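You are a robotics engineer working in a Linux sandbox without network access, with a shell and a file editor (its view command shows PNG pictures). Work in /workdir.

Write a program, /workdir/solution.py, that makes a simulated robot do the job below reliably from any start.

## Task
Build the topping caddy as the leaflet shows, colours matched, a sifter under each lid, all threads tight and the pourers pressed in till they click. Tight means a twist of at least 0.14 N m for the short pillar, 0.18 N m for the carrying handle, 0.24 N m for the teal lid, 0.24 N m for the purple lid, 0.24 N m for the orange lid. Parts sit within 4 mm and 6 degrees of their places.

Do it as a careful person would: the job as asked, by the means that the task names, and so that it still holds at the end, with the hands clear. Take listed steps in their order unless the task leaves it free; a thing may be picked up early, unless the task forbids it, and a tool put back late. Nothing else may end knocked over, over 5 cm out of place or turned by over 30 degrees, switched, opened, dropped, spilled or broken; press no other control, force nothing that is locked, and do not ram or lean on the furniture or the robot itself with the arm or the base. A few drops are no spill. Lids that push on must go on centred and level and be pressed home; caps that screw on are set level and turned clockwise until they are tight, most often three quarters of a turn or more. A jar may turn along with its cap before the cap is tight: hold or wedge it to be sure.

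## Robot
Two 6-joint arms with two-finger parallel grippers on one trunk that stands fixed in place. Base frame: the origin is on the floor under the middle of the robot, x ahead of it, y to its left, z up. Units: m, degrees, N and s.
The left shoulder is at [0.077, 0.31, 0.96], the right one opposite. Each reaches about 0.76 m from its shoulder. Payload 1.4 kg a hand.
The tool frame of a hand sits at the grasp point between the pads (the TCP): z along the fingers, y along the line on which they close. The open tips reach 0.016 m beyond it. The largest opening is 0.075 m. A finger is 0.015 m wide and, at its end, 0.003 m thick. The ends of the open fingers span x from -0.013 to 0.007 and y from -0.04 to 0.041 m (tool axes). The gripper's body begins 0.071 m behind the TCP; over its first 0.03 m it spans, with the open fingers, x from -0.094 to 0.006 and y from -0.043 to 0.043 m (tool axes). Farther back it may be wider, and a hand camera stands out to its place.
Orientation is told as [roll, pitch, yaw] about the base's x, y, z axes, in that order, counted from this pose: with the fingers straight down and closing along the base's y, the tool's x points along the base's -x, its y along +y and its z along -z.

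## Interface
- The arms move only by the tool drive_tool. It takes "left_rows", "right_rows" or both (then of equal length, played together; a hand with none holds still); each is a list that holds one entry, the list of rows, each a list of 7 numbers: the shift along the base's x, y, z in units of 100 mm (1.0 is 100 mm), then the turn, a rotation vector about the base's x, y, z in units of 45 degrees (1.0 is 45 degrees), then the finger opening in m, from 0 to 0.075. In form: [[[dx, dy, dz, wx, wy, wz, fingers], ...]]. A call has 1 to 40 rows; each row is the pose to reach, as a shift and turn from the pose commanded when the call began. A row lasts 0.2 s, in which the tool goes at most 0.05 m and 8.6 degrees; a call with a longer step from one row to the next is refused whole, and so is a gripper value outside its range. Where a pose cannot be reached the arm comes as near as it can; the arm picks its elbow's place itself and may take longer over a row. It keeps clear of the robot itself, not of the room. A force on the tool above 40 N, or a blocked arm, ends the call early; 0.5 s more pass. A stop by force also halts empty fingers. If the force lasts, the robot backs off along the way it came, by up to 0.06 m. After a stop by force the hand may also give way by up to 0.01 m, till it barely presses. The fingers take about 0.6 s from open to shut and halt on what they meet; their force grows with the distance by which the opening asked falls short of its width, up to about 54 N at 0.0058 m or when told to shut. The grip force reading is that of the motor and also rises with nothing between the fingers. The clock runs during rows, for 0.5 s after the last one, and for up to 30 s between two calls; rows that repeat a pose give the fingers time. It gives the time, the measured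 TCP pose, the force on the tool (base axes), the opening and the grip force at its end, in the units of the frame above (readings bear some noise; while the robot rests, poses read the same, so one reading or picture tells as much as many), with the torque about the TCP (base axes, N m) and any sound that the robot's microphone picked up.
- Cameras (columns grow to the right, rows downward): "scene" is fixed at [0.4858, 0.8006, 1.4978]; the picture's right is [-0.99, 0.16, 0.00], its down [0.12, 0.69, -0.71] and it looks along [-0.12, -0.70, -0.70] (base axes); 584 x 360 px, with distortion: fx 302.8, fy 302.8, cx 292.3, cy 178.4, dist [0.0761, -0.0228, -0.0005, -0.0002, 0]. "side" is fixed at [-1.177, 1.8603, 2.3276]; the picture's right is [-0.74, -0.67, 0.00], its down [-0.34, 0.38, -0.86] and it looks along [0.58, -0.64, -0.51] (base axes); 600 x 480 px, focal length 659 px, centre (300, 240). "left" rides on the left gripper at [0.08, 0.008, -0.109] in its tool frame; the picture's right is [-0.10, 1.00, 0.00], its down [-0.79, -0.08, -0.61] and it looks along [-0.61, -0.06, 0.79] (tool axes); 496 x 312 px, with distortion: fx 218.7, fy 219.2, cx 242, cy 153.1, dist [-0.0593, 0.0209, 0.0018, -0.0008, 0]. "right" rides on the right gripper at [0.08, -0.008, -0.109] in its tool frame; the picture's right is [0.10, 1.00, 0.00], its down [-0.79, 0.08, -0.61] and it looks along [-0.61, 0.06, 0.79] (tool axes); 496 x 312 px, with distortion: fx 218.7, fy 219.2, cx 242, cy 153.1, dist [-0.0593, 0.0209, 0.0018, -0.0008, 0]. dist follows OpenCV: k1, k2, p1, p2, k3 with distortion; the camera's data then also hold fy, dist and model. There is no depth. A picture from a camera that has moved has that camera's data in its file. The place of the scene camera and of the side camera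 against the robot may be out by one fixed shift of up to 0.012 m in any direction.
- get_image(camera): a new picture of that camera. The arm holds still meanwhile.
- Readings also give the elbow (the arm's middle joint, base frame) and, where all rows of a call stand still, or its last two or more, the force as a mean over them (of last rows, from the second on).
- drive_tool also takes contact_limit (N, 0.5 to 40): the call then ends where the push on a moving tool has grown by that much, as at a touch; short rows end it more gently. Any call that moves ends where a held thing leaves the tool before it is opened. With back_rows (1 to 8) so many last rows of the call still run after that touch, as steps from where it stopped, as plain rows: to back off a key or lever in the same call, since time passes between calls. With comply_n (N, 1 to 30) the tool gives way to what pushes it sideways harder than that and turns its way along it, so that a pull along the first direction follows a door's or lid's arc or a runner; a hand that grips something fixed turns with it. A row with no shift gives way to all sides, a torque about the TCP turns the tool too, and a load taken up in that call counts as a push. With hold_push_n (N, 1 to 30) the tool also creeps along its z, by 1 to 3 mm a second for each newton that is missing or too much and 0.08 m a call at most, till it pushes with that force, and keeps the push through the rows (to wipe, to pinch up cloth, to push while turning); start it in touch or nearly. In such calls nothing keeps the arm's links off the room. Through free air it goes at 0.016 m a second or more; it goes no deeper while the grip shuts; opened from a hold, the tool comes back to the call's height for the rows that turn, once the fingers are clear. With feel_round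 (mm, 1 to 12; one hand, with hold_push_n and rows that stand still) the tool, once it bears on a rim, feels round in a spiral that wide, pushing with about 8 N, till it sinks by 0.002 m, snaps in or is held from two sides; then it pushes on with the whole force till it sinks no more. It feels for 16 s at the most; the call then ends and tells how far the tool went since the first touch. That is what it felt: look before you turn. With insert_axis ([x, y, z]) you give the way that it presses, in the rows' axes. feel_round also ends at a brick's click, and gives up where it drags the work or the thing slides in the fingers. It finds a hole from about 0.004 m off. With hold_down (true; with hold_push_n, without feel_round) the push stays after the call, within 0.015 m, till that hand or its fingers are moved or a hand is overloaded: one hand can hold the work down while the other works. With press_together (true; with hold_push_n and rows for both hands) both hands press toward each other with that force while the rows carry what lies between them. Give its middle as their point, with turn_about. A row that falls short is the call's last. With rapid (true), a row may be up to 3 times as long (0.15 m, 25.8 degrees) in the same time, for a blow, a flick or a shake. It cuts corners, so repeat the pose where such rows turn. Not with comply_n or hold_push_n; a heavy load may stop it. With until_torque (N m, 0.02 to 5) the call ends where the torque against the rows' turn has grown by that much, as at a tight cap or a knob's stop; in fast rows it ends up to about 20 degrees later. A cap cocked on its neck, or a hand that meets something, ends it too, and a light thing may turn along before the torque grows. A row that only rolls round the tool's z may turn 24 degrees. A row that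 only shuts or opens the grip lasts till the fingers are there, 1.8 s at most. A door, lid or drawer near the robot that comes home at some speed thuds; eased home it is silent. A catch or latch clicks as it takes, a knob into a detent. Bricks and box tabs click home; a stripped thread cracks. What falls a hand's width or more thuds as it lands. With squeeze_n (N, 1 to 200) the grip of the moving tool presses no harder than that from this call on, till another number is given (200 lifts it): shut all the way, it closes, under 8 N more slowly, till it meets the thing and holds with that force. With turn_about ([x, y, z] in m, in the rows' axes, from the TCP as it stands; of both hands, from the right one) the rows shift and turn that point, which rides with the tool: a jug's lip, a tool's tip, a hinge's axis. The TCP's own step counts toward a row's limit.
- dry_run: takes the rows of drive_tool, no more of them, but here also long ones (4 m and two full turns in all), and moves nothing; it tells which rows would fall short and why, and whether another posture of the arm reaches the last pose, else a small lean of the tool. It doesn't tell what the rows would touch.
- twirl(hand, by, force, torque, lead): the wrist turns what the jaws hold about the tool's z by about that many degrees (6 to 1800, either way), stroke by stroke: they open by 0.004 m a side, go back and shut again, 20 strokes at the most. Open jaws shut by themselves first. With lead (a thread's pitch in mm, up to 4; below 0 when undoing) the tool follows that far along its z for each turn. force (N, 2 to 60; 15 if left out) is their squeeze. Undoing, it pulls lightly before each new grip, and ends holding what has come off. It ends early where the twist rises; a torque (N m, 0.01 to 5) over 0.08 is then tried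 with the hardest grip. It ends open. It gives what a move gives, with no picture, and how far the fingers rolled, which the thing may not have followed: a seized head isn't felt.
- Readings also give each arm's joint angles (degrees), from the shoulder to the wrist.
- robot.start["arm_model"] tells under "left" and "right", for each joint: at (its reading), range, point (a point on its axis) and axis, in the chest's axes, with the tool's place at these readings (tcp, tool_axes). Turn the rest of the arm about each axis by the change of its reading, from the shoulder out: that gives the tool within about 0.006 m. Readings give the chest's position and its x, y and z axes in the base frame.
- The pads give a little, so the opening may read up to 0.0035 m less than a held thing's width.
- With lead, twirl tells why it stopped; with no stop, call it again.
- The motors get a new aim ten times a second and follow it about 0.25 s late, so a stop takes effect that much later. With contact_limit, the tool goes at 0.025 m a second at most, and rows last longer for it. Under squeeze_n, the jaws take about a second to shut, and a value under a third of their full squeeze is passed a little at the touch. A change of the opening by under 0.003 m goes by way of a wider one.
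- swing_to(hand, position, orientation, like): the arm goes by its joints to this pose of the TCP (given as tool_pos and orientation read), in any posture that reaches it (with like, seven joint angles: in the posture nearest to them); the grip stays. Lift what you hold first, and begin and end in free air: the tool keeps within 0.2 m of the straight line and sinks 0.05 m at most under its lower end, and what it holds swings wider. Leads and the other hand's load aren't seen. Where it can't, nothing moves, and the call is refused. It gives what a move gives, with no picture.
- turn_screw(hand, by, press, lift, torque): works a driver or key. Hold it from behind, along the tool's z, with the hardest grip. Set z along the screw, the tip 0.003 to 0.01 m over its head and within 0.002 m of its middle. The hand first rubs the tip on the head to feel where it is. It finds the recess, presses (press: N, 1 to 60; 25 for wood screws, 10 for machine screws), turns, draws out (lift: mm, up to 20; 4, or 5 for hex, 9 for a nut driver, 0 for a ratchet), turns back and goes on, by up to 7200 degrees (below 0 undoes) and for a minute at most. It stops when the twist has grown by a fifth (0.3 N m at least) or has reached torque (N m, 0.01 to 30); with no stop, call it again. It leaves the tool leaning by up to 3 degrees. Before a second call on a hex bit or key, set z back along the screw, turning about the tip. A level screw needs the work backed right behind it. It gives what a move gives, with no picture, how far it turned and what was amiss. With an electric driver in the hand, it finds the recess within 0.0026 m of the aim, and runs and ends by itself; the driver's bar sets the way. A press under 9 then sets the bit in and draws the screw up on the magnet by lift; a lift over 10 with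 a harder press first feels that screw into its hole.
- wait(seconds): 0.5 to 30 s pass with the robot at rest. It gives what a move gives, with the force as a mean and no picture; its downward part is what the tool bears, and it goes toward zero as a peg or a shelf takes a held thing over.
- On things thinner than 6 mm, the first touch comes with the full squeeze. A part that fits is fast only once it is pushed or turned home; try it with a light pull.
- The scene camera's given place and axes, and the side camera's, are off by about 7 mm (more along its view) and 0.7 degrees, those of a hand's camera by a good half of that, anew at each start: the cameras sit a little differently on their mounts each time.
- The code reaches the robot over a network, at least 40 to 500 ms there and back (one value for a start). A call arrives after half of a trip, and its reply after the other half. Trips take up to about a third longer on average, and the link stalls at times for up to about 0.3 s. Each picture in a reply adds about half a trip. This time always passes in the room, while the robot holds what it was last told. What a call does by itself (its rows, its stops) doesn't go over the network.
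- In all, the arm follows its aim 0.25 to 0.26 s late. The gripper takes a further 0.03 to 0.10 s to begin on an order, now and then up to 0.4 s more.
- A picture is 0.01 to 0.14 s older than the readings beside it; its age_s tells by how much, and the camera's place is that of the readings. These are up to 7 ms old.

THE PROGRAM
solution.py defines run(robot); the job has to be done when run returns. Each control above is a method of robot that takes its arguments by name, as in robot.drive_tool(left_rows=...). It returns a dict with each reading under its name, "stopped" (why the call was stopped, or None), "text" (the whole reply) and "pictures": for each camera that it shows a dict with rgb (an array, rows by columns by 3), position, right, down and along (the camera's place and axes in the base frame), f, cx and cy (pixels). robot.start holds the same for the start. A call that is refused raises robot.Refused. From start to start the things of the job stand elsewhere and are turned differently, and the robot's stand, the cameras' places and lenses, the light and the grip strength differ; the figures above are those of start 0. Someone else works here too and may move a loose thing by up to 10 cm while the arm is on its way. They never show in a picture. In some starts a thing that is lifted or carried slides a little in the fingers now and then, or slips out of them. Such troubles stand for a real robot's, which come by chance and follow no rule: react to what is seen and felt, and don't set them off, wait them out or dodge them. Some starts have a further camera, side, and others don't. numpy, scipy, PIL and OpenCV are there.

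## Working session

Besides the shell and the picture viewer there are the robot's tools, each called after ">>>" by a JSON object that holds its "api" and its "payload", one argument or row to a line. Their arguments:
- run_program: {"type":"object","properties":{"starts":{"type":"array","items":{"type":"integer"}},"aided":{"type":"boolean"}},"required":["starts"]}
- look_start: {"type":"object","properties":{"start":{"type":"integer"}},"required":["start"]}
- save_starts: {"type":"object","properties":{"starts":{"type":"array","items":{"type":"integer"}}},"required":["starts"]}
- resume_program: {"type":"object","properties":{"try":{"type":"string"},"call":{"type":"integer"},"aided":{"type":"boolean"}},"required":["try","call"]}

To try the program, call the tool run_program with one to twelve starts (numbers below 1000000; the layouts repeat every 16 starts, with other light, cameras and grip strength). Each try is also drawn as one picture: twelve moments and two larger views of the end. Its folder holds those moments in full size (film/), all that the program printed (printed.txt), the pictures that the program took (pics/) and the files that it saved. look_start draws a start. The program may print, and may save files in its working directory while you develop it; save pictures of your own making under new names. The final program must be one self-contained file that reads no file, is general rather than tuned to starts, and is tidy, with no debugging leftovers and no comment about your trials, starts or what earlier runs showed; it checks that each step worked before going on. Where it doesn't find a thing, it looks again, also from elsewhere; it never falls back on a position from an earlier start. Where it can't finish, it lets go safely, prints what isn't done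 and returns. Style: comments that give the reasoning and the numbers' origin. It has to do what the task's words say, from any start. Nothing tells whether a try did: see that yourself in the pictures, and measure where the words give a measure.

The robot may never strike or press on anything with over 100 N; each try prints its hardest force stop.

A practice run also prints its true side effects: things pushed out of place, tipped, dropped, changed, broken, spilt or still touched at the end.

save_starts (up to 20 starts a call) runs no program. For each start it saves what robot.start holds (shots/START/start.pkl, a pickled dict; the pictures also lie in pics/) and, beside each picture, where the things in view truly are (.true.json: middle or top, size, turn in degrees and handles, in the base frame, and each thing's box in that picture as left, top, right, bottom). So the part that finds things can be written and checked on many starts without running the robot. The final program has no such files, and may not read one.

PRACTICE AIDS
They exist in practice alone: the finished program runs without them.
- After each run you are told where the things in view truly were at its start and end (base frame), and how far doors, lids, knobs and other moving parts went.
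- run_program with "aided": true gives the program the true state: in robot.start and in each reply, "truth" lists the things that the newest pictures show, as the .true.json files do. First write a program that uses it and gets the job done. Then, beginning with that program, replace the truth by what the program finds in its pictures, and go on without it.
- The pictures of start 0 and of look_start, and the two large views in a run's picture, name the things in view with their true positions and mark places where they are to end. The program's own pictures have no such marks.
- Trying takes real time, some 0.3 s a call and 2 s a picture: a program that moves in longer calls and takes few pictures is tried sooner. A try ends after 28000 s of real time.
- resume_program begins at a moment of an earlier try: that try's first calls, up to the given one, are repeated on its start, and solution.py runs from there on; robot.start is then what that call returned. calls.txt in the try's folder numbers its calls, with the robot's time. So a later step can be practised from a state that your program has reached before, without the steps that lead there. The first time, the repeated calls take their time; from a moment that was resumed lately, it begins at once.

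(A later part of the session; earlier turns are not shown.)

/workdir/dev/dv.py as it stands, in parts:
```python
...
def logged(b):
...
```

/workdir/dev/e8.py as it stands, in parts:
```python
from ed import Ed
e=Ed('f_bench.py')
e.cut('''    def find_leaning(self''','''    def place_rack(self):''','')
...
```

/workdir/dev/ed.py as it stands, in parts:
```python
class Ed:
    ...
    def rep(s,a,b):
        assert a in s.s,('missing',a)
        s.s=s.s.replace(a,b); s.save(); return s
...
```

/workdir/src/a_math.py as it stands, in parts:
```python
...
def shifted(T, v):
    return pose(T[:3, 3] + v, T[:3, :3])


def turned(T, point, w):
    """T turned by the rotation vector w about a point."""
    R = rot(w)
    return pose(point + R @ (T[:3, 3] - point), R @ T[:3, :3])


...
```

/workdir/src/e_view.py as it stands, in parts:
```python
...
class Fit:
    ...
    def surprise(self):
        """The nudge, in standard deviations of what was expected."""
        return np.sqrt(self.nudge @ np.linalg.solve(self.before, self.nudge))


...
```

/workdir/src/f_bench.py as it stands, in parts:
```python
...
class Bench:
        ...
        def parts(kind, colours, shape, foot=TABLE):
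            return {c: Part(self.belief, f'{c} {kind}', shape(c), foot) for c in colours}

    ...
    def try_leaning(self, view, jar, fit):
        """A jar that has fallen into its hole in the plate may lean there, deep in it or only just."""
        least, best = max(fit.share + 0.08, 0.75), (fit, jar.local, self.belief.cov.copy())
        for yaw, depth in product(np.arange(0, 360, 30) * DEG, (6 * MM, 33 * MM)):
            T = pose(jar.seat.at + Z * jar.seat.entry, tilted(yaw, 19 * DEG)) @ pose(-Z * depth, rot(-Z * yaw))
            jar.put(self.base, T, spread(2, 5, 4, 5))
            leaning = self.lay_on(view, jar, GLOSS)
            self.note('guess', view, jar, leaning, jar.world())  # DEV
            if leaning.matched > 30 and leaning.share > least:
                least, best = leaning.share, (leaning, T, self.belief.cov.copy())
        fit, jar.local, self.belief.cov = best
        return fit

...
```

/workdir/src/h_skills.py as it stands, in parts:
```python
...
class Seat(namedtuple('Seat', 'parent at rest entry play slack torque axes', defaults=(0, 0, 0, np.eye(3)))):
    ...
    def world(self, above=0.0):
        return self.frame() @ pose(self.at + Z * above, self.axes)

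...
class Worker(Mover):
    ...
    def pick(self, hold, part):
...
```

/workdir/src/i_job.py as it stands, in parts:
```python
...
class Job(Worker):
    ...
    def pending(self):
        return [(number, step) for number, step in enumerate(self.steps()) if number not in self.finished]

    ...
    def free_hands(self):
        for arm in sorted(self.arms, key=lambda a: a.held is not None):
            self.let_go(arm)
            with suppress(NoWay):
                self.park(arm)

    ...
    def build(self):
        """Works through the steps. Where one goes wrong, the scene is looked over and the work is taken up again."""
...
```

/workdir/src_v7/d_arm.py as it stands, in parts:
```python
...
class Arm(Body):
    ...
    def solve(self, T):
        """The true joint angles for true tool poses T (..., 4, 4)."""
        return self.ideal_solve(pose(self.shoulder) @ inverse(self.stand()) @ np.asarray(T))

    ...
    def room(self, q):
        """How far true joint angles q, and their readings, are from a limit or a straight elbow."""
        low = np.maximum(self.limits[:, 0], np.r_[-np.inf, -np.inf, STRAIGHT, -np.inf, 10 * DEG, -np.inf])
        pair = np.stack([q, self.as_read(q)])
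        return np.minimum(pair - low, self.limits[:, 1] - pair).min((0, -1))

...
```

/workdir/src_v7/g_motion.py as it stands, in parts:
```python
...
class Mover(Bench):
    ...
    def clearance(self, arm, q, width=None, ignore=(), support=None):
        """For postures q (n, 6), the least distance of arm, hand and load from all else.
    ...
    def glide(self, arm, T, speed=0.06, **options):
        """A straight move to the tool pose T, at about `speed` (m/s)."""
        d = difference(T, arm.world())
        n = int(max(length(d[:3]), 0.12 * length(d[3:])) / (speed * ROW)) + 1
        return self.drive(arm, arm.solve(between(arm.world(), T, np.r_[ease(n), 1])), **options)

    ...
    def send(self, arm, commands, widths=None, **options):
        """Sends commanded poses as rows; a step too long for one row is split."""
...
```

```bash
cd /workdir; cut -c1-170 runs/043_start55/log.txt
```

```text
[3]    guess purple shaker 66/68 tilt 23 [0.374 0.006 0.837]
[3]    guess purple shaker 65/69 tilt 23 [0.376 0.015 0.811]
[3]    guess purple shaker 71/73 tilt 23 [0.382 0.007 0.837]
[3]    guess purple shaker 66/71 tilt 21 [0.379 0.015 0.811]
[3]    guess purple shaker 60/70 tilt 15 [0.382 0.017 0.811]
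[3]    guess purple shaker 54/68 tilt 10 [0.376 0.026 0.811]
[3]    guess purple shaker 56/70 tilt 15 [0.373 0.025 0.811]
[3]    guess purple shaker 61/70 tilt 20 [0.372 0.022 0.811]
[3]    guess purple shaker 75/78 tilt 24 [0.364 0.016 0.837]
[3]    guess purple shaker 62/70 tilt 23 [0.372 0.019 0.811]
[3]    guess purple shaker 71/71 tilt 24 [0.368 0.01  0.837]
[3]    guess purple shaker 71/73 tilt 23 [0.374 0.016 0.811]
[3]    UNSETTLE purple shaker 71/71 s 5.4 [  5.8  13.  -25.    4.5  -1.6   0.9]
[5]    see l base 40/44 s 0.8 [ 0.7  0.2 -0.6  0.1  0.   0.1]
[5]    guess purple shaker 30/45 tilt 23 [0.375 0.007 0.837]
[5]    guess purple shaker 42/51 tilt 21 [0.377 0.015 0.811]
[5]    guess purple shaker 38/63 tilt 25 [0.368 0.031 0.837]
[5]    guess purple shaker 41/52 tilt 16 [0.374 0.025 0.811]
[5]    guess purple shaker 38/52 tilt 18 [0.364 0.024 0.837]
[5]    guess purple shaker 45/53 tilt 17 [0.373 0.022 0.811]
[5]    guess purple shaker 35/52 tilt 18 [0.365 0.017 0.837]
[5]    guess purple shaker 44/49 tilt 18 [0.373 0.019 0.811]
[5]    guess purple shaker 32/45 tilt 23 [0.369 0.01  0.837]
[5]    guess purple shaker 44/50 tilt 20 [0.375 0.017 0.811]
recovered True True 17.813993172053824 [-2 -2 4]t21
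[7] score purple shaker 0.97
[7] plan purple shaker left h 86 lean 45 head -55 tilt 18
[9]    see l base 22/29 s 1.1 [ 1.   0.2 -0.5  0.1 -0.1  0.1]
[9]    guess purple shaker 87/100 tilt 21 [0.377 0.016 0.811]
[9]    guess purple shaker 90/140 tilt 20 [0.364 0.024 0.837]
[9]    guess purple shaker 82/103 tilt 19 [0.373 0.023 0.811]
[9]    guess purple shaker 85/101 tilt 20 [0.373 0.02  0.811]
[9]    guess purple shaker 77/119 tilt 20 [0.369 0.01  0.837]
[9]    guess purple shaker 93/101 tilt 21 [0.375 0.017 0.811]
[9]    see l purple shaker 90/102 s 1.8 [-3.1  3.6 -0.8  1.3  0.9  0.9]
[22]    see l purple shaker 92/126 s 1.2 [-2.4  0.1  0.8 -0.3  0.3  0.1]
    doubt 1.26 at 165
[31]    lowered closed shaker -1.1 [ 0.   0.5 -1.1] err [-1 0 5]t1 F [-1.1, -0.5, 2.3]
## checkpoint purple_shaker_in call 31 t=1314.4
[35]    guess purple shaker 82/98 tilt 1 [0.38  0.016 0.811]
[35]    guess purple shaker 84/102 tilt 2 [0.382 0.026 0.811]
[35]    guess purple shaker 72/98 tilt 3 [0.38  0.027 0.811]
[35]    guess purple shaker 76/100 tilt 3 [0.377 0.027 0.811]
[35]    guess purple shaker 66/103 tilt 4 [0.374 0.025 0.811]
[35]    guess purple shaker 66/102 tilt 4 [0.373 0.023 0.811]
[35]    guess purple shaker 90/101 tilt 2 [0.373 0.02  0.811]
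[35]    guess purple shaker 89/102 tilt 2 [0.374 0.017 0.811]
[35]    see l purple shaker 89/100 s 1.6 [-0.7  0.2 -0.2  0.1  0.7  0. ]
done [380  23 796] 67.0 0
[35] score purple shaker 0.97
[35] plan purple shaker left h 86 lean 45 head -11 tilt 0
[37]    see l purple shaker 82/98 s 1.2 [ 0.1 -0.4 -0.4 -0.   0.4  0. ]
[47]    meeting 1.00 [0.378 0.021 0.99 ] 75 240
[50]    see r purple shaker 97/105 s 2.2 [ 1.9 -3.1  0.1 -1.3 -0.4 -0.6]
[53]    stroke -46 -0.09 [0.9, -0.8, 0.0] STOP [ 382   22 1080] -23.0 1 [ 381   21 1034] 32.0 1
     twist 0.29 -48.7 [ 385   21 1080] -25.0 1 [ 385   20 1034] 31.0 1 
     twist 0.37 -52.4 [ 389   20 1079] -28.0 1 [ 388   19 1033] 30.0 1 
     twist 0.47 -54.2 [ 390   20 1079] -30.0 2 [ 390   18 1033] 29.0 2 
     twist 0.58 -56.3 [ 393   19 1079] -32.0 2 [ 393   18 1033] 28.0 2 
[63]    see r purple shaker 100/105 s 1.9 [ 0.1  0.3  0.2 -0.7  0.6 -1.4]
[66]    see l purple shaker 101/126 s 1.7 [-1.   0.1 -1.7  0.4  1.4  0.2]
    doubt 0.89 at 165
[73]    BLOCKED closed shaker 8.0 [0.4 0.7 8. ] err [-1 1 5]t1 F [-3.2, 0.7, 7.1]
[75]    lowered closed shaker -0.1 [ 0.1  0.  -0.1] err [-2 0 6]t1 F [-1.4, 1.2, 2.6]
## checkpoint purple_shaker_in call 75 t=1387.2
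[79]    see l purple shaker 79/96 s 1.4 [-0.2 -0.5 -0.5 -0.3  0.6  0. ]
done [380  23 796] 72.0 0
```

```bash
cd /workdir/dev; cat > e9.py <<'EOF'
from ed import Ed
Ed('f_bench.py').rep("if leaning.matched > 30 and leaning.share > least:","if leaning.matched > 30 and leaning.share > least and leaning.surprise() < 4:")
EOF
PYTHONPATH=. python3 e9.py; cat > x9.py <<'EOF'
# practice only: tips parts over, to exercise the recovery
def experiment(r):
    b=Job(r); logged(b); rng=np.random.default_rng(int(r.start['left_tool_pos'][0]*1e4)+int(r.start['right_tool_pos'][1]*-1e4)); pick=Job.pick
    todo={b.handle,b.cruets[rng.choice(['red','green'])],b.cruets['yellow'],b.shakers[rng.choice(list(SPICES))]}
    if rng.random()<.5: todo.add(b.pillar)
    def sab(s,hold,part):
        pick(s,hold,part)
        if part not in todo: return
        todo.remove(part); arm=hold.arm
        for k in range(30):
            foot=part.world()[:3,3]; T=turned(arm.world(),foot,Z*rng.uniform(-70,70)*DEG); T=turned(T,foot,T[:3,1]*rng.choice([-1,1])*(32 if part.shape.kind=='shaker' else 24)*DEG)
            T=shifted(T,-Z*(5 if part is b.handle else 16)*MM+np.r_[rng.normal(0,.008,2),0]); q=arm.solve(T)
            if arm.room(q)>3*DEG and s.clearance(arm,q[None],ignore=[part])[0]>8*MM: break
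        else: return
        s.glide(arm,T); w=min(arm.width+.014,OPEN)
        try: s.send(arm,[arm.command]*12,[w]*7+[0]*5)
        finally: print('[%d] DROP'%len(r.log),part.name,part.shape.kind,'from',foot,'->',tr(b,part))
    Job.pick=sab; globals()['TRIES']=4
    b.finished|={n for n,s in b.pending() if s.part.shape.kind in('pourer','sifter','lid') or s.on_the_way}
    while b.pending():
        try: b.build()
        except Trouble as x:
            lost=[p for p in b.parts if not p.known] or [b.pending()[0][1].part]
            print('[%d] FATAL'%len(r.log),x,[(p.name,tr(b,p)) for p in lost])
            if any(p in(b.base,b.pillar,b.plate) for p in lost): break
            with suppress(Trouble): b.free_hands()
            for p in lost:
                b.finished|={n for n,s in b.pending() if s.part is p}
                if not p.known and p in b.parts: b.parts.remove(p)
    b.free_hands()
EOF
python3 mk.py x9.py; timeout 200 python3 mock.py 0 3 2>&1 | tail -5
```

```text
1 pillar 37; BASE43 2 plate 79; 3 handle 117; 4 red cruet 142; 5 green cruet 165; 6 yellow cruet 187; 7 red pourer 207; 8 green pourer 227; 9 yellow pourer 247; 10 purple shaker 270; 11 orange shaker 293; 12 teal shaker 316; 13 sifter 1 336; 14 sifter 2 359; 15 sifter 3 378; R5,0.61,0.21,0.37 17 purple lid 437; 18 purple shaker 488; 20 orange lid 534; 21 orange shaker 582; 23 teal lid 628; 24 teal shaker 676; the caddy is built
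43s
```

>>> {"api": "run_program", "payload": {
  "starts": [89,90,91,92,93,94,95,96],
  "aided": true
}}

```text
start 89: the program ran to its end; ended at 1858 s after 813 calls; force stops 0; side effects: none; picture: runs/044_start89/film.png
truly, at the start (base frame, m): caddy base middle [0.543, 0.012, 0.757], turned -87.0 degrees; guard plate middle [0.625, 0.279, 0.751], turned -85.0 degrees; green cruet middle [0.608, -0.256, 0.807], turned -98.0 degrees; red cruet middle [0.605, -0.368, 0.807], turned -107.0 degrees; yellow cruet middle [0.665, -0.17, 0.807], turned -136.0 degrees; teal shaker middle [0.48, 0.309, 0.784], turned -88.0 degrees; sifter insert middle [0.336, 0.092, 0.749], turned -85.0 degrees; purple shaker middle [0.461, 0.379, 0.784], turned -85.0 degrees; sifter insert middle [0.345, 0.192, 0.749], turned -54.0 degrees; orange shaker middle [0.438, 0.225, 0.784], turned -58.0 degrees; sifter insert middle [0.375, 0.352, 0.749], turned -57.0 degrees; short pillar middle [0.41, -0.104, 0.768], turned -72.0 degrees; carrying handle middle [0.535, -0.37, 0.813], turned -90.0 degrees; green pourer middle [0.535, -0.31, 0.776], turned -90.0 degrees; red pourer middle [0.535, -0.19, 0.776], turned -90.0 degrees; yellow pourer middle [0.535, -0.25, 0.776], turned -90.0 degrees
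truly, at the end (base frame, m): caddy base middle [0.433, -0.038, 0.757], turned -106.0 degrees; guard plate middle [0.433, -0.037, 0.801], turned -106.0 degrees; green cruet middle [0.506, 0.024, 0.819], turned -21.0 degrees; red cruet middle [0.565, -0.345, 0.781], turned 36.0 degrees; yellow cruet middle [0.463, -0.126, 0.819], turned -124.0 degrees; teal shaker middle [0.406, 0.052, 0.796], turned -49.0 degrees; sifter insert middle [0.336, 0.092, 0.749], turned -85.0 degrees; purple shaker middle [0.384, -0.025, 0.796], turned -81.0 degrees; sifter insert middle [0.345, 0.192, 0.749], turned -54.0 degrees; orange shaker middle [0.363, -0.097, 0.796], turned -36.0 degrees; sifter insert middle [0.375, 0.352, 0.749], turned -57.0 degrees; carrying handle middle [0.433, -0.038, 0.879], turned 135.0 degrees; green pourer middle [0.535, -0.309, 0.776], turned -91.0 degrees; red pourer middle [0.535, -0.19, 0.776], turned -90.0 degrees; yellow pourer middle [0.535, -0.25, 0.776], turned -90.0 degrees; teal lid middle [0.373, -0.264, 0.751], turned -93.0 degrees
ok

start 90: the program ran to its end; ended at 1403 s after 536 calls; force stops 0; side effects: none; picture: runs/044_start90/film.png
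truly, at the start (base frame, m): caddy base middle [0.534, 0.025, 0.757], turned -102.0 degrees; guard plate middle [0.62, 0.331, 0.751], turned -71.0 degrees; green cruet middle [0.63, -0.276, 0.807], turned -123.0 degrees; red cruet middle [0.725, -0.362, 0.807], turned -109.0 degrees; yellow cruet middle [0.657, -0.159, 0.807], turned -108.0 degrees; teal shaker middle [0.433, 0.305, 0.784], turned -67.0 degrees; sifter insert middle [0.349, 0.191, 0.749], turned -96.0 degrees; purple shaker middle [0.452, 0.439, 0.784], turned -95.0 degrees; sifter insert middle [0.358, 0.266, 0.749], turned -97.0 degrees; orange shaker middle [0.42, 0.2, 0.784], turned -82.0 degrees; sifter insert middle [0.364, 0.419, 0.749], turned -52.0 degrees; short pillar middle [0.363, -0.127, 0.768], turned -76.0 degrees; carrying handle middle [0.535, -0.37, 0.813], turned -90.0 degrees; green pourer middle [0.535, -0.31, 0.776], turned -90.0 degrees; red pourer middle [0.535, -0.19, 0.776], turned -90.0 degrees; yellow pourer middle [0.535, -0.25, 0.776], turned -90.0 degrees
truly, at the end (base frame, m): caddy base middle [0.424, -0.023, 0.757], turned -102.0 degrees; guard plate middle [0.424, -0.024, 0.801], turned -102.0 degrees; green cruet middle [0.493, 0.043, 0.819], turned -85.0 degrees; red cruet middle [0.475, -0.035, 0.819], turned -134.0 degrees; yellow cruet middle [0.459, -0.11, 0.819], turned 174.0 degrees; teal shaker middle [0.391, 0.065, 0.796], turned -65.0 degrees; sifter insert middle [0.349, 0.191, 0.749], turned -96.0 degrees; purple shaker middle [0.374, -0.013, 0.796], turned 48.0 degrees; sifter insert middle [0.358, 0.266, 0.749], turned -97.0 degrees; orange shaker middle [0.358, -0.087, 0.796], turned -49.0 degrees; sifter insert middle [0.364, 0.419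, 0.749], turned -52.0 degrees; short pillar middle [0.424, -0.023, 0.793], turned -8.0 degrees; carrying handle middle [0.424, -0.023, 0.879], turned -158.0 degrees; green pourer middle [0.535, -0.31, 0.776], turned -90.0 degrees; red pourer middle [0.535, -0.19, 0.776], turned -90.0 degrees; yellow pourer middle [0.535, -0.25, 0.776], turned -90.0 degrees
ok

start 91: the program ran to its end; ended at 1240 s after 556 calls; force stops 0; side effects: none; picture: runs/044_start91/film.png
truly, at the start (base frame, m): caddy base middle [0.506, 0.072, 0.757], turned -99.0 degrees; guard plate middle [0.586, 0.386, 0.751], turned -81.0 degrees; green cruet middle [0.632, -0.233, 0.807], turned -100.0 degrees; red cruet middle [0.756, -0.21, 0.807], turned -140.0 degrees; yellow cruet middle [0.674, -0.041, 0.807], turned -120.0 degrees; teal shaker middle [0.431, 0.337, 0.784], turned -76.0 degrees; sifter insert middle [0.329, 0.248, 0.749], turned -87.0 degrees; purple shaker middle [0.431, 0.461, 0.784], turned -74.0 degrees; sifter insert middle [0.349, 0.332, 0.749], turned -56.0 degrees; orange shaker middle [0.43, 0.26, 0.784], turned -64.0 degrees; sifter insert middle [0.354, 0.434, 0.749], turned -46.0 degrees; short pillar middle [0.412, -0.1, 0.768], turned -78.0 degrees; carrying handle middle [0.535, -0.32, 0.813], turned -90.0 degrees; green pourer middle [0.535, -0.26, 0.776], turned -90.0 degrees; red pourer middle [0.535, -0.14, 0.776], turned -90.0 degrees; yellow pourer middle [0.535, -0.2, 0.776], turned -90.0 degrees
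truly, at the end (base frame, m): caddy base middle [0.423, -0.018, 0.757], turned -104.0 degrees; guard plate middle [0.423, -0.018, 0.801], turned -104.0 degrees; green cruet middle [0.492, 0.045, 0.819], turned -19.0 degrees; red cruet middle [0.475, -0.029, 0.819], turned 158.0 degrees; yellow cruet middle [0.456, -0.105, 0.819], turned -111.0 degrees; teal shaker middle [0.391, 0.069, 0.796], turned 180.0 degrees; sifter insert middle [0.329, 0.248, 0.749], turned -87.0 degrees; purple shaker middle [0.373, -0.005, 0.796], turned -67.0 degrees; sifter insert middle [0.349, 0.332, 0.749], turned -56.0 degrees; orange shaker middle [0.355, -0.08, 0.796], turned -46.0 degrees; sifter insert middle [0.354, 0.434, 0.749], turned -46.0 degrees; short pillar middle [0.423, -0.018, 0.793], turned -25.0 degrees; carrying handle middle [0.423, -0.018, 0.879], turned 169.0 degrees; green pourer middle [0.535, -0.259, 0.776], turned -90.0 degrees; red pourer middle [0.535, -0.14, 0.776], turned -90.0 degrees; yellow pourer middle [0.535, -0.2, 0.776], turned -90.0 degrees
ok

start 92: the program ran to its end; ended at 1385 s after 574 calls; force stops 0; side effects: none; picture: runs/044_start92/film.png
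truly, at the start (base frame, m): caddy base middle [0.476, 0.074, 0.757], turned -79.0 degrees; guard plate middle [0.575, 0.355, 0.751], turned -88.0 degrees; green cruet middle [0.639, -0.204, 0.807], turned -124.0 degrees; red cruet middle [0.707, -0.306, 0.807], turned -125.0 degrees; yellow cruet middle [0.684, -0.114, 0.807], turned -142.0 degrees; teal shaker middle [0.44, 0.376, 0.784], turned -77.0 degrees; sifter insert middle [0.345, 0.263, 0.749], turned -101.0 degrees; purple shaker middle [0.429, 0.454, 0.784], turned -72.0 degrees; sifter insert middle [0.361, 0.357, 0.749], turned -81.0 degrees; orange shaker middle [0.432, 0.26, 0.784], turned -63.0 degrees; sifter insert middle [0.353, 0.43, 0.749], turned -50.0 degrees; short pillar middle [0.351, -0.155, 0.768], turned -70.0 degrees; carrying handle middle [0.535, -0.32, 0.813], turned -90.0 degrees; green pourer middle [0.535, -0.26, 0.776], turned -90.0 degrees; red pourer middle [0.535, -0.14, 0.776], turned -90.0 degrees; yellow pourer middle [0.535, -0.2, 0.776], turned -90.0 degrees
truly, at the end (base frame, m): caddy base middle [0.435, 0.04, 0.757], turned -103.0 degrees; guard plate middle [0.436, 0.039, 0.801], turned -103.0 degrees; green cruet middle [0.597, 0.005, 0.807], turned -20.0 degrees; red cruet middle [0.486, 0.028, 0.819], turned 11.0 degrees; yellow cruet middle [0.468, -0.048, 0.819], turned -178.0 degrees; teal shaker middle [0.404, 0.127, 0.796], turned -41.0 degrees; sifter insert middle [0.345, 0.263, 0.749], turned -101.0 degrees; purple shaker middle [0.386, 0.05, 0.796], turned -57.0 degrees; sifter insert middle [0.361, 0.357, 0.749], turned -81.0 degrees; orange shaker middle [0.367, -0.023, 0.796], turned -47.0 degrees; sifter insert middle [0.353, 0.43, 0.749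], turned -50.0 degrees; carrying handle middle [0.435, 0.04, 0.879], turned -42.0 degrees; green pourer middle [0.535, -0.26, 0.776], turned -90.0 degrees; red pourer middle [0.536, -0.139, 0.776], turned -64.0 degrees; yellow pourer middle [0.535, -0.2, 0.776], turned -90.0 degrees; teal lid middle [0.417, -0.266, 0.751], turned -94.0 degrees
ok

start 93: the program ran to its end; ended at 1699 s after 638 calls; force stops 0; side effects: none; picture: runs/044_start93/film.png
truly, at the start (base frame, m): caddy base middle [0.522, 0.073, 0.757], turned -84.0 degrees; guard plate middle [0.575, 0.357, 0.751], turned -89.0 degrees; green cruet middle [0.69, -0.212, 0.807], turned -95.0 degrees; red cruet middle [0.679, -0.318, 0.807], turned -129.0 degrees; yellow cruet middle [0.668, -0.071, 0.807], turned -85.0 degrees; teal shaker middle [0.436, 0.371, 0.784], turned -82.0 degrees; sifter insert middle [0.339, 0.211, 0.749], turned -92.0 degrees; purple shaker middle [0.444, 0.486, 0.784], turned -83.0 degrees; sifter insert middle [0.336, 0.357, 0.749], turned -71.0 degrees; orange shaker middle [0.427, 0.298, 0.784], turned -69.0 degrees; sifter insert middle [0.366, 0.468, 0.749], turned -44.0 degrees; short pillar middle [0.363, -0.129, 0.768], turned -54.0 degrees; carrying handle middle [0.535, -0.32, 0.813], turned -90.0 degrees; green pourer middle [0.535, -0.26, 0.776], turned -90.0 degrees; red pourer middle [0.535, -0.14, 0.776], turned -90.0 degrees; yellow pourer middle [0.535, -0.2, 0.776], turned -90.0 degrees
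truly, at the end (base frame, m): caddy base middle [0.432, 0.06, 0.757], turned -95.0 degrees; guard plate middle [0.432, 0.06, 0.801], turned -94.0 degrees; green cruet middle [0.49, 0.135, 0.819], turned -59.0 degrees; red cruet middle [0.484, 0.057, 0.819], turned -154.0 degrees; yellow cruet middle [0.738, -0.205, 0.763], turned 173.0 degrees; teal shaker middle [0.386, 0.141, 0.796], turned -73.0 degrees; sifter insert middle [0.339, 0.211, 0.749], turned -92.0 degrees; purple shaker middle [0.382, 0.063, 0.796], turned -62.0 degrees; sifter insert middle [0.336, 0.357, 0.749], turned -71.0 degrees; orange shaker middle [0.376, -0.014, 0.796], turned -84.0 degrees; sifter insert middle [0.366, 0.468, 0.749], turned -44.0 degrees; short pillar middle [0.432, 0.06, 0.793], turned -28.0 degrees; carrying handle middle [0.432, 0.06, 0.879], turned 9.0 degrees; green pourer middle [0.535, -0.26, 0.776], turned -90.0 degrees; red pourer middle [0.534, -0.14, 0.776], turned -91.0 degrees; yellow pourer middle [0.535, -0.2, 0.776], turned -90.0 degrees
ok

start 94: the program ran to its end; ended at 1554 s after 611 calls; force stops 0; side effects: none; picture: runs/044_start94/film.png
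truly, at the start (base frame, m): caddy base middle [0.484, 0.078, 0.757], turned -80.0 degrees; guard plate middle [0.57, 0.345, 0.751], turned -90.0 degrees; green cruet middle [0.7, -0.227, 0.807], turned -130.0 degrees; red cruet middle [0.619, -0.297, 0.807], turned -117.0 degrees; yellow cruet middle [0.644, -0.091, 0.807], turned -102.0 degrees; teal shaker middle [0.439, 0.338, 0.784], turned -98.0 degrees; sifter insert middle [0.336, 0.253, 0.749], turned -86.0 degrees; purple shaker middle [0.43, 0.446, 0.784], turned -70.0 degrees; sifter insert middle [0.354, 0.356, 0.749], turned -74.0 degrees; orange shaker middle [0.43, 0.26, 0.784], turned -64.0 degrees; sifter insert middle [0.347, 0.438, 0.749], turned -48.0 degrees; short pillar middle [0.334, -0.128, 0.768], turned -65.0 degrees; carrying handle middle [0.535, -0.32, 0.813], turned -90.0 degrees; green pourer middle [0.535, -0.26, 0.776], turned -90.0 degrees; red pourer middle [0.535, -0.14, 0.776], turned -90.0 degrees; yellow pourer middle [0.535, -0.2, 0.776], turned -90.0 degrees
truly, at the end (base frame, m): caddy base middle [0.431, -0.012, 0.757], turned -103.0 degrees; guard plate middle [0.431, -0.013, 0.801], turned -103.0 degrees; green cruet middle [0.501, 0.05, 0.819], turned 20.0 degrees; red cruet middle [0.48, -0.025, 0.819], turned 51.0 degrees; yellow cruet middle [0.466, -0.1, 0.819], turned 38.0 degrees; teal shaker middle [0.398, 0.074, 0.796], turned -133.0 degrees; sifter insert middle [0.336, 0.253, 0.749], turned -86.0 degrees; purple shaker middle [0.381, -0.001, 0.796], turned -61.0 degrees; sifter insert middle [0.354, 0.356, 0.749], turned -74.0 degrees; orange shaker middle [0.363, -0.076, 0.796], turned -54.0 degrees; sifter insert middle [0.347, 0.438, 0.749],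 turned -48.0 degrees; short pillar middle [0.431, -0.012, 0.793], turned -52.0 degrees; carrying handle middle [0.431, -0.012, 0.879], turned -10.0 degrees; green pourer middle [0.535, -0.26, 0.776], turned -90.0 degrees; red pourer middle [0.536, -0.139, 0.776], turned -91.0 degrees; yellow pourer middle [0.535, -0.2, 0.776], turned -90.0 degrees
ok

start 95: the program ran to its end; ended at 1795 s after 956 calls; force stops 0; side effects: none; picture: runs/044_start95/film.png
truly, at the start (base frame, m): caddy base middle [0.52, 0.058, 0.757], turned -84.0 degrees; guard plate middle [0.592, 0.387, 0.751], turned -95.0 degrees; green cruet middle [0.752, -0.077, 0.807], turned -111.0 degrees; red cruet middle [0.628, -0.32, 0.807], turned -118.0 degrees; yellow cruet middle [0.615, -0.148, 0.807], turned -113.0 degrees; teal shaker middle [0.432, 0.341, 0.784], turned -64.0 degrees; sifter insert middle [0.351, 0.169, 0.749], turned -102.0 degrees; purple shaker middle [0.443, 0.437, 0.784], turned -58.0 degrees; sifter insert middle [0.349, 0.325, 0.749], turned -82.0 degrees; orange shaker middle [0.432, 0.261, 0.784], turned -56.0 degrees; sifter insert middle [0.35, 0.482, 0.749], turned -37.0 degrees; short pillar middle [0.356, -0.161, 0.768], turned -81.0 degrees; carrying handle middle [0.535, -0.32, 0.813], turned -90.0 degrees; green pourer middle [0.535, -0.26, 0.776], turned -90.0 degrees; red pourer middle [0.535, -0.14, 0.776], turned -90.0 degrees; yellow pourer middle [0.535, -0.2, 0.776], turned -90.0 degrees
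truly, at the end (base frame, m): caddy base middle [0.312, 0.016, 0.756], turned -144.0 degrees; guard plate middle [0.311, 0.016, 0.8], turned -145.0 degrees; green cruet middle [0.752, -0.077, 0.807], turned -111.0 degrees; red cruet middle [0.628, -0.32, 0.807], turned -118.0 degrees; yellow cruet middle [0.615, -0.148, 0.807], turned -113.0 degrees; teal shaker middle [0.432, 0.341, 0.784], turned -64.0 degrees; sifter insert middle [0.355, 0.176, 0.749], turned -100.0 degrees; purple shaker middle [0.443, 0.437, 0.784], turned -58.0 degrees; sifter insert middle [0.349, 0.325, 0.749], turned -82.0 degrees; orange shaker middle [0.432, 0.261, 0.784], turned -56.0 degrees; sifter insert middle [0.35, 0.482, 0.749], turned -37.0 degrees; short pillar middle [0.311, 0.016, 0.791], turned -126.0 degrees; carrying handle middle [0.307, 0.016, 0.878], turned 73.0 degrees; green pourer middle [0.535, -0.26, 0.776], turned -90.0 degrees; red pourer middle [0.535, -0.14, 0.776], turned -90.0 degrees; yellow pourer middle [0.535, -0.2, 0.776], turned -90.0 degrees
ok

start 96: the program ran to its end; ended at 1378 s after 562 calls; force stops 0; side effects: none; picture: runs/044_start96/film.png
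truly, at the start (base frame, m): caddy base middle [0.478, 0.062, 0.757], turned -89.0 degrees; guard plate middle [0.589, 0.401, 0.751], turned -92.0 degrees; green cruet middle [0.737, -0.113, 0.807], turned -141.0 degrees; red cruet middle [0.732, -0.255, 0.807], turned -139.0 degrees; yellow cruet middle [0.621, -0.153, 0.807], turned -144.0 degrees; teal shaker middle [0.45, 0.37, 0.784], turned -66.0 degrees; sifter insert middle [0.342, 0.268, 0.749], turned -85.0 degrees; purple shaker middle [0.449, 0.497, 0.784], turned -83.0 degrees; sifter insert middle [0.349, 0.351, 0.749], turned -70.0 degrees; orange shaker middle [0.423, 0.251, 0.784], turned -62.0 degrees; sifter insert middle [0.371, 0.483, 0.749], turned -46.0 degrees; short pillar middle [0.449, -0.102, 0.768], turned -113.0 degrees; carrying handle middle [0.535, -0.32, 0.813], turned -90.0 degrees; green pourer middle [0.535, -0.26, 0.776], turned -90.0 degrees; red pourer middle [0.535, -0.14, 0.776], turned -90.0 degrees; yellow pourer middle [0.535, -0.2, 0.776], turned -90.0 degrees
truly, at the end (base frame, m): caddy base middle [0.427, -0.016, 0.757], turned -98.0 degrees; guard plate middle [0.428, -0.016, 0.801], turned -98.0 degrees; green cruet middle [0.491, 0.053, 0.819], turned -155.0 degrees; red cruet middle [0.478, -0.022, 0.819], turned -28.0 degrees; yellow cruet middle [0.467, -0.099, 0.819], turned -148.0 degrees; teal shaker middle [0.388, 0.068, 0.796], turned -54.0 degrees; sifter insert middle [0.342, 0.268, 0.749], turned -85.0 degrees; purple shaker middle [0.377, -0.01, 0.796], turned -80.0 degrees; sifter insert middle [0.349, 0.351, 0.749], turned -70.0 degrees; orange shaker middle [0.366, -0.085, 0.796], turned -46.0 degrees; sifter insert middle [0.371, 0.483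, 0.749], turned -46.0 degrees; short pillar middle [0.427, -0.016, 0.793], turned -108.0 degrees; carrying handle middle [0.427, -0.016, 0.879], turned -113.0 degrees; green pourer middle [0.535, -0.26, 0.776], turned -90.0 degrees; red pourer middle [0.535, -0.14, 0.776], turned -90.0 degrees; yellow pourer middle [0.535, -0.2, 0.776], turned -90.0 degrees
ok
```

```bash
cd /workdir; for d in runs/044*; do echo == $d; grep -E "DROP|TROUBLE|FATAL|giving up|STOPPED|DONE|Error|plan .* tilt ([1-9][0-9])" $d/log.txt | grep -v "^the\|trying again" | cut -c1-125; done
```

```text
== runs/044_start89
[118] DONE pillar [-0.1 -0.2 -0.3] t0.0 [544  11 793] -1.0 0 [544  11 757] -87.0 0 [544  11 757] -87.0 0 wall 275 cpu 13
[143]    STOPPED stopped in row 7 (left hand): the held thing left the tool; the commanded pose is now the measured one
[143] TROUBLE the plate slipped out of the fingers
[174] DONE plate [-0.4 -0.5  0. ] t0.0 [433 -37 801] -106.0 0 [434 -38 757] -106.0 0 [434 -38 757] -106.0 0 wall 341 cpu 21
[183] DROP handle handle from [ 0.536 -0.374  0.773] -> [ 483 -265  754] 173.0 87
[183] TROUBLE the handle slipped out of the fingers
[222] plan handle right h 65 lean 90 head 78 tilt 89
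[238] plan handle right h 117 lean 82 head -44 tilt 89
[325] DONE handle [-0. -0. -0.] t0.0 [433 -38 879] 135.0 0 [433 -37 801] -106.0 0 [433 -38 757] -106.0 0 wall 747 cpu 75
[333] DROP red cruet cruet from [ 0.608 -0.375  0.772] -> [ 565 -345  781] 36.0 74
[333] TROUBLE the red cruet slipped out of the fingers
[478] TROUBLE not found: red cruet
[623] TROUBLE not found: red cruet
[638] plan red cruet right h 127 lean 15 head -110 tilt 20
[641] FATAL the red cruet needs another hold [('red cruet', '[ 565 -345  781] 36.0 74')]
[672] DONE green cruet [-0.5  0.3  0.1] t0.1 [506  24 819] -21.0 0 [433 -38 757] -106.0 0 [433 -38 757] -106.0 0 wall 1712 cp
[694] DONE yellow cruet [-0.3 -0.1  0.1] t0.4 [ 463 -126  819] -124.0 0 [433 -38 757] -106.0 0 [433 -38 757] -106.0 0 wall 17
[703] DROP purple shaker shaker from [0.47  0.375 0.768] -> [501 372 764] -96.0 90
[703] TROUBLE the purple shaker slipped out of the fingers
[723] plan purple shaker left h 18 lean 90 head -27 tilt 89
[742] plan purple shaker left h 68 lean 68 head -69 tilt 89
[764] DONE purple shaker [-0.   0.5  0.1] t0.2 [384 -25 796] -81.0 0 [433 -38 757] -106.0 0 [433 -38 757] -106.0 0 wall 1972 
[787] DONE orange shaker [-0.5 -0.8  0. ] t0.3 [363 -97 796] -36.0 0 [433 -38 757] -106.0 0 [433 -38 757] -106.0 0 wall 2026 
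[810] DONE teal shaker [0.2 1.3 0.3] t0.2 [406  52 796] -49.0 0 [433 -38 757] -106.0 0 [433 -38 757] -106.0 0 wall 2087 cpu 3
== runs/044_start90
[119] DONE pillar [-0.  -0.2 -0.2] t0.0 [530  22 793] -8.0 0 [530  22 757] -102.0 0 [530  22 757] -102.0 0 wall 293 cpu 12
[160] DONE plate [0.6 0.1 0.1] t0.1 [424 -24 801] -102.0 0 [424 -23 757] -102.0 0 [424 -23 757] -102.0 0 wall 353 cpu 15
[169] DROP handle handle from [ 0.535 -0.378  0.774] -> [ 439 -412  754] 78.0 87
[169] TROUBLE the handle slipped out of the fingers
[208] plan handle right h 32 lean -82 head -8 tilt 86
[227] plan handle right h 117 lean 52 head -66 tilt 83
[308] DONE handle [-0.   0.  -0.1] t0.1 [424 -23 879] -158.0 0 [424 -24 801] -102.0 0 [424 -23 757] -102.0 0 wall 819 cpu 135
[318] DROP red cruet cruet from [ 0.726 -0.37   0.767] -> [ 621 -364  768] -79.0 86
[318] TROUBLE the red cruet slipped out of the fingers
[337] plan red cruet right h 82 lean -38 head 2 tilt 87
[360] DONE red cruet [1.4 1.5 0. ] t0.5 [475 -35 819] -134.0 0 [424 -23 757] -102.0 0 [424 -23 757] -102.0 0 wall 1106 cpu 21
[389] DONE green cruet [-0.5  0.4  0.1] t0.2 [493  43 819] -85.0 0 [424 -23 757] -102.0 0 [424 -23 757] -102.0 0 wall 1168 cp
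[397] DROP yellow cruet cruet from [ 0.663 -0.169  0.767] -> [ 633 -202  764] -34.0 90
[397] TROUBLE the yellow cruet slipped out of the fingers
[416] plan yellow cruet right h 127 lean -68 head 51 tilt 89
[440] DONE yellow cruet [-0.3  0.3  0.1] t0.2 [ 459 -110  819] 174.0 0 [424 -23 757] -102.0 0 [424 -23 757] -102.0 0 wall 141
[449] DROP purple shaker shaker from [0.464 0.434 0.768] -> [540 399 764] 8.0 90
[449] TROUBLE the purple shaker slipped out of the fingers
[469] plan purple shaker left h 68 lean 60 head -74 tilt 93
[489] DONE purple shaker [0.5 1.1 0.2] t0.1 [374 -13 796] 48.0 0 [424 -23 757] -102.0 0 [424 -23 757] -102.0 0 wall 1523 cpu 
[510] DONE orange shaker [-0.2 -0.7 -0. ] t0.2 [358 -87 796] -49.0 0 [424 -23 757] -102.0 0 [424 -23 757] -102.0 0 wall 1568 
[533] DONE teal shaker [0.  0.7 0.1] t0.2 [391  65 796] -65.0 0 [424 -23 757] -102.0 0 [424 -23 757] -102.0 0 wall 1622 cpu 3
== runs/044_start91
[113] DONE pillar [-0.2 -0.2 -0.3] t0.0 [505  72 793] -21.0 0 [505  72 757] -99.0 0 [505  72 757] -99.0 0 wall 254 cpu 11
[153] DONE plate [-0.1  0.3 -0. ] t0.0 [423 -18 801] -103.0 0 [423 -17 757] -103.0 0 [423 -17 757] -103.0 0 wall 306 cpu 14
[163] DROP handle handle from [ 0.536 -0.31   0.774] -> [ 481 -323  764] -93.0 100
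[163] TROUBLE the handle slipped out of the fingers
[182] plan handle right h 32 lean -98 head 7 tilt 98
[207] plan handle right h 117 lean 60 head -34 tilt 82
[291] DONE handle [-0.   0.  -0.1] t0.1 [423 -18 879] 168.0 0 [423 -18 801] -104.0 0 [423 -18 757] -104.0 0 wall 653 cpu 53
[299] DROP red cruet cruet from [ 0.757 -0.199  0.766] -> [ 689 -155  764] -135.0 90
[299] TROUBLE the red cruet slipped out of the fingers
[318] plan red cruet right h 127 lean 68 head 122 tilt 90
[338] DONE red cruet [-0.6  0.9  0.1] t0.1 [475 -29 819] 158.0 0 [423 -18 757] -104.0 0 [423 -18 757] -104.0 0 wall 802 cpu 1
[363] DONE green cruet [-0.1  0.3  0. ] t0.1 [492  45 819] -19.0 0 [423 -18 757] -104.0 0 [423 -18 757] -104.0 0 wall 839 cpu
[374] DROP yellow cruet cruet from [ 0.671 -0.03   0.766] -> [651 -94 806] -68.0 39
[374] TROUBLE the yellow cruet has slid in the fingers
[430] DONE yellow cruet [-0.5  0.   0. ] t0.1 [ 456 -105  819] -111.0 0 [423 -18 757] -104.0 0 [423 -18 757] -104.0 0 wall 96
[457] DONE purple shaker [-0.3  1.4  0.2] t0.3 [373  -5 796] -67.0 0 [423 -18 757] -104.0 0 [423 -18 757] -104.0 0 wall 1016 
[480] DONE orange shaker [-0.7  0.8  0.2] t0.1 [355 -80 796] -46.0 0 [423 -18 757] -104.0 0 [423 -18 757] -104.0 0 wall 1070 
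[489] DROP teal shaker shaker from [0.427 0.348 0.769] -> [489 339 764] -98.0 90
[489] TROUBLE the teal shaker slipped out of the fingers
[509] plan teal shaker left h 43 lean 82 head 8 tilt 89
[527] plan teal shaker left h 68 lean 68 head 46 tilt 95
[550] DONE teal shaker [ 0.5 -0.   0.1] t0.3 [391  69 796] 180.0 0 [423 -18 757] -104.0 0 [423 -18 757] -104.0 0 wall 1239 cp
== runs/044_start92
[111] DONE pillar [-0.2  0.2 -0.3] t0.0 [476  72 793] -37.0 0 [476  72 757] -79.0 0 [476  72 757] -79.0 0 wall 274 cpu 11
[151] DONE plate [-0.2  0.3 -0. ] t0.1 [437  40 801] -103.0 0 [436  40 757] -103.0 0 [436  40 757] -103.0 0 wall 321 cpu 14
[160] DROP handle handle from [ 0.527 -0.32   0.774] -> [ 504 -316  810] -71.0 32
[160] TROUBLE the handle slipped out of the fingers
[180] plan handle right h 117 lean 52 head -27 tilt 23
[183] TROUBLE the handle is not where it was
[202] plan handle left h 117 lean 60 head -75 tilt 32
[287] DONE handle [ 0.   0.  -0.1] t0.1 [435  40 879] -42.0 0 [436  39 801] -103.0 0 [435  40 757] -103.0 0 wall 666 cpu 48
[321] DONE red cruet [-0.4  0.2  0.1] t0.3 [486  28 819] 11.0 0 [435  40 757] -103.0 0 [435  40 757] -103.0 0 wall 719 cpu 51
[331] DROP green cruet cruet from [ 0.632 -0.207  0.768] -> [ 703 -173  764] -78.0 90
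[331] TROUBLE the green cruet slipped out of the fingers
[351] plan green cruet right h 18 lean 120 head 26 tilt 89
[371] TROUBLE neither arm can get at the green cruet
[380] plan green cruet right h 18 lean 82 head 28 tilt 100
[397] plan green cruet right h 127 lean 68 head 90 tilt 93
[405] TROUBLE no safe way for the right arm
[421] plan green cruet right h 127 lean 82 head 58 tilt 91
[442] FATAL the green cruet is not where it was put [('green cruet', '[597   5 807] -20.0 0')]
[455] DROP yellow cruet cruet from [ 0.675 -0.116  0.766] -> [615 -88 764] -110.0 90
[455] TROUBLE the yellow cruet slipped out of the fingers
[475] plan yellow cruet right h 127 lean -68 head -28 tilt 90
[498] DONE yellow cruet [ 0.6  0.5 -0. ] t0.2 [468 -48 819] -178.0 0 [435  40 757] -103.0 0 [435  40 757] -103.0 0 wall 1532 
[520] DONE purple shaker [1.7 0.  0.2] t0.3 [386  50 796] -57.0 0 [435  40 757] -103.0 0 [435  40 757] -103.0 0 wall 1572 cpu
[547] DONE orange shaker [-0.5 -0.4  0.1] t0.3 [367 -23 796] -47.0 0 [435  40 757] -103.0 0 [435  40 757] -103.0 0 wall 1625 
[571] DONE teal shaker [0.4 0.1 0.1] t0.2 [404 127 796] -41.0 0 [435  40 757] -103.0 0 [435  40 757] -103.0 0 wall 1688 cpu 3
== runs/044_start93
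[111] DONE pillar [-0.3  0.  -0.1] t0.0 [520  71 793] -17.0 0 [520  71 757] -83.0 0 [520  71 757] -83.0 0 wall 263 cpu 12
[156] DONE plate [ 0.2 -0.1  0. ] t0.2 [433  59 801] -95.0 0 [434  60 757] -95.0 0 [434  60 757] -95.0 0 wall 316 cpu 16
[165] DROP handle handle from [ 0.543 -0.319  0.772] -> [ 538 -370  765] 163.0 101
[165] TROUBLE the handle slipped out of the fingers
[185] plan handle right h 65 lean 75 head -90 tilt 92
[206] plan handle right h 117 lean 68 head -1 tilt 89
[290] DONE handle [-0. -0. -0.] t0.1 [432  60 879] 8.0 0 [432  60 801] -95.0 0 [432  60 757] -95.0 0 wall 670 cpu 64
[298] DROP red cruet cruet from [ 0.685 -0.317  0.767] -> [ 648 -231  764] -154.0 90
[298] TROUBLE the red cruet slipped out of the fingers
[318] plan red cruet right h 127 lean 105 head 98 tilt 90
[338] plan red cruet right h 127 lean 75 head -10 tilt 90
[363] DONE red cruet [-0.3 -0.2  0.1] t0.3 [484  57 819] -154.0 0 [432  60 757] -95.0 0 [432  60 757] -95.0 0 wall 873 cpu 14
[392] DONE green cruet [-1.3  0.2  0. ] t0.2 [490 135 819] -59.0 0 [432  60 757] -95.0 0 [432  60 757] -95.0 0 wall 962 cpu 1
[401] DROP yellow cruet cruet from [ 0.673 -0.069  0.767] -> [ 638 -115  808] -43.0 34
[401] TROUBLE the yellow cruet has slid in the fingers
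[430] TROUBLE neither arm can get at the yellow cruet
[436] TROUBLE neither arm can get at the yellow cruet
[442] FATAL neither arm can get at the yellow cruet [('yellow cruet', '[ 738 -205  763] 173.0 90')]
[464] DONE purple shaker [0.7 0.8 0.2] t0.2 [382  63 796] -62.0 0 [432  60 757] -95.0 0 [432  60 757] -95.0 0 wall 1626 cpu 4
[472] DROP orange shaker shaker from [0.429 0.299 0.769] -> [480 249 764] -131.0 90
[472] TROUBLE the orange shaker slipped out of the fingers
[492] plan orange shaker left h 18 lean 90 head -56 tilt 91
[498] TROUBLE no safe way for the left arm
[535] plan orange shaker left h 18 lean 90 head -48 tilt 93
[545]    STOPPED stopped in row 9 (left hand): the held thing left the tool; the commanded pose is now the measured one
[545] TROUBLE the orange shaker slipped out of the fingers
[572] plan orange shaker left h 18 lean 75 head -35 tilt 91
[589] plan orange shaker left h 68 lean 68 head 2 tilt 91
[612] DONE orange shaker [-0.   1.2  0.3] t0.6 [376 -14 796] -84.0 0 [432  60 757] -95.0 0 [432  60 757] -95.0 0 wall 2184 cp
[635] DONE teal shaker [-0.1  0.7  0.1] t0.1 [386 141 796] -73.0 0 [432  60 757] -95.0 0 [432  60 757] -95.0 0 wall 2226 cpu 
== runs/044_start94
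[35] TROUBLE the pillar is not where it was
[137] DONE pillar [-0.2  0.2 -0.3] t0.1 [485  76 793] -30.0 0 [485  76 757] -81.0 0 [485  76 757] -81.0 0 wall 315 cpu 21
[158] TROUBLE the plate is not where it was
[188] DONE plate [0.4 0.2 0.1] t0.1 [432 -13 801] -103.0 0 [432 -12 757] -103.0 0 [432 -12 757] -103.0 0 wall 390 cpu 29
[197] DROP handle handle from [ 0.521 -0.32   0.773] -> [ 552 -396  763] 166.0 98
[197] TROUBLE the handle slipped out of the fingers
[216] plan handle right h 32 lean 98 head -64 tilt 93
[238] plan handle left h 117 lean 90 head 1 tilt 91
[329] DONE handle [ 0.  0. -0.] t0.0 [431 -12 879] -11.0 0 [431 -13 801] -103.0 0 [431 -12 757] -103.0 0 wall 767 cpu 76
[352] DONE red cruet [ 1.1 -1.4  0. ] t0.1 [480 -25 819] 51.0 0 [431 -12 757] -103.0 0 [431 -12 757] -103.0 0 wall 806 cpu 80
[360] DROP green cruet cruet from [ 0.69  -0.226  0.766] -> [ 637 -274  764] -57.0 90
[360] TROUBLE the green cruet slipped out of the fingers
[382] plan green cruet right h 50 lean 128 head 24 tilt 90
[399] plan green cruet left h 127 lean 75 head -123 tilt 91
[433] DONE green cruet [-0.4  0.3  0. ] t0.1 [501  50 819] 20.0 0 [431 -12 757] -103.0 0 [431 -12 757] -103.0 0 wall 1219 cpu
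[442] DROP yellow cruet cruet from [ 0.633 -0.09   0.768] -> [ 605 -127  806] -83.0 39
[442] TROUBLE the yellow cruet has slid in the fingers
[443]    STOPPED stopped in row 4 (right hand): the held thing left the tool; the commanded pose is now the measured one
[443] TROUBLE the yellow cruet slipped out of the fingers
[462] plan yellow cruet right h 18 lean -75 head -57 tilt 92
[481] plan yellow cruet right h 127 lean 75 head 106 tilt 90
[502] DONE yellow cruet [-0.3 -0.1  0. ] t0.0 [ 466 -100  819] 38.0 0 [431 -12 757] -103.0 0 [431 -12 757] -103.0 0 wall 1559
[527] DONE purple shaker [0.4 0.8 0.2] t0.3 [381  -1 796] -61.0 0 [431 -12 757] -103.0 0 [431 -12 757] -103.0 0 wall 1623 cpu
[553] DONE orange shaker [-0.7  0.6  0.2] t0.2 [363 -76 796] -54.0 0 [431 -12 757] -103.0 0 [431 -12 757] -103.0 0 wall 1678 
[562] DROP teal shaker shaker from [0.429 0.34  0.77 ] -> [442 292 764] -165.0 90
[562] TROUBLE the teal shaker slipped out of the fingers
[582] plan teal shaker left h 68 lean 60 head -62 tilt 89
[603] DONE teal shaker [ 1.2 -0.3  0.2] t0.1 [398  74 796] -133.0 0 [431 -12 757] -103.0 0 [431 -12 757] -103.0 0 wall 1804 c
== runs/044_start95
[121] DONE pillar [-0.2 -0.2 -0.3] t0.0 [513  57 793] -65.0 0 [513  57 757] -83.0 0 [513  57 757] -83.0 0 wall 278 cpu 12
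[164] DONE plate [-0.1  0.7  0.1] t0.0 [414  10 801] -94.0 0 [413  10 757] -94.0 0 [413  10 757] -94.0 0 wall 328 cpu 15
[173] DROP handle handle from [ 0.533 -0.333  0.772] -> [ 475 -317  764] 137.0 99
[173] TROUBLE the handle slipped out of the fingers
[192] plan handle right h 32 lean -60 head -3 tilt 94
[214] TROUBLE the handle is not where it was put
[232] plan handle left h 117 lean 75 head -161 tilt 86
[327] TROUBLE the caddy is not where it was
[479] TROUBLE not found: base
[636] TROUBLE not found: base
[793] TROUBLE not found: base
[950] FATAL not found: base [('base', '[312  16 756] -144.0 2'), ('sifter 1', '[355 176 749] -100.0 0')]
== runs/044_start96
[115] DONE pillar [-0.3 -0.1 -0.3] t0.0 [478  61 793] -99.0 0 [478  61 757] -89.0 0 [478  61 757] -89.0 0 wall 256 cpu 11
[136] TROUBLE the plate is not where it was
[166] DONE plate [-0.4  0.5 -0.1] t0.1 [425 -14 801] -99.0 0 [424 -14 757] -100.0 0 [424 -14 757] -100.0 0 wall 318 cpu 18
[175] DROP handle handle from [ 0.531 -0.316  0.772] -> [ 436 -313  754] 32.0 88
[175] TROUBLE the handle slipped out of the fingers
[210] plan handle right h 32 lean -60 head -54 tilt 87
[229] plan handle right h 117 lean 75 head 166 tilt 86
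[315] DONE handle [-0.  0. -0.] t0.0 [427 -16 879] -113.0 0 [428 -16 801] -98.0 0 [427 -16 757] -98.0 0 wall 735 cpu 80
[338] DONE red cruet [ 0.2 -0.6  0. ] t0.2 [478 -22 819] -28.0 0 [427 -16 757] -98.0 0 [427 -16 757] -98.0 0 wall 767 cpu 83
[367] DONE green cruet [0.2 1.5 0.3] t0.8 [491  53 819] -155.0 0 [427 -16 757] -98.0 0 [427 -16 757] -98.0 0 wall 819 cpu 85
[375] DROP yellow cruet cruet from [ 0.617 -0.149  0.766] -> [ 583 -183  763] -8.0 90
[375] TROUBLE the yellow cruet slipped out of the fingers
[394] plan yellow cruet right h 50 lean -60 head 87 tilt 92
[415] plan yellow cruet right h 82 lean -52 head 7 tilt 88
[439] DONE yellow cruet [-1.2 -2.1  0. ] t0.4 [467 -99 819] -148.0 0 [427 -16 757] -98.0 0 [427 -16 757] -98.0 0 wall 1290 cp
[464] DONE purple shaker [0.  0.9 0.1] t0.2 [377 -10 796] -80.0 0 [427 -16 757] -98.0 0 [427 -16 757] -98.0 0 wall 1356 cpu 2
[487] DONE orange shaker [-0.1  0.6  0.1] t0.3 [366 -85 796] -46.0 0 [427 -16 757] -98.0 0 [427 -16 757] -98.0 0 wall 1410 cp
[496] DROP teal shaker shaker from [0.443 0.374 0.77 ] -> [508 365 764] -82.0 90
[496] TROUBLE the teal shaker slipped out of the fingers
[516] plan teal shaker left h 18 lean 82 head -6 tilt 89
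[533] plan teal shaker left h 68 lean 68 head -11 tilt 90
[556] DONE teal shaker [0.1 0.9 0.2] t0.4 [388  68 796] -54.0 0 [427 -16 757] -98.0 0 [427 -16 757] -98.0 0 wall 1606 cpu 276
```

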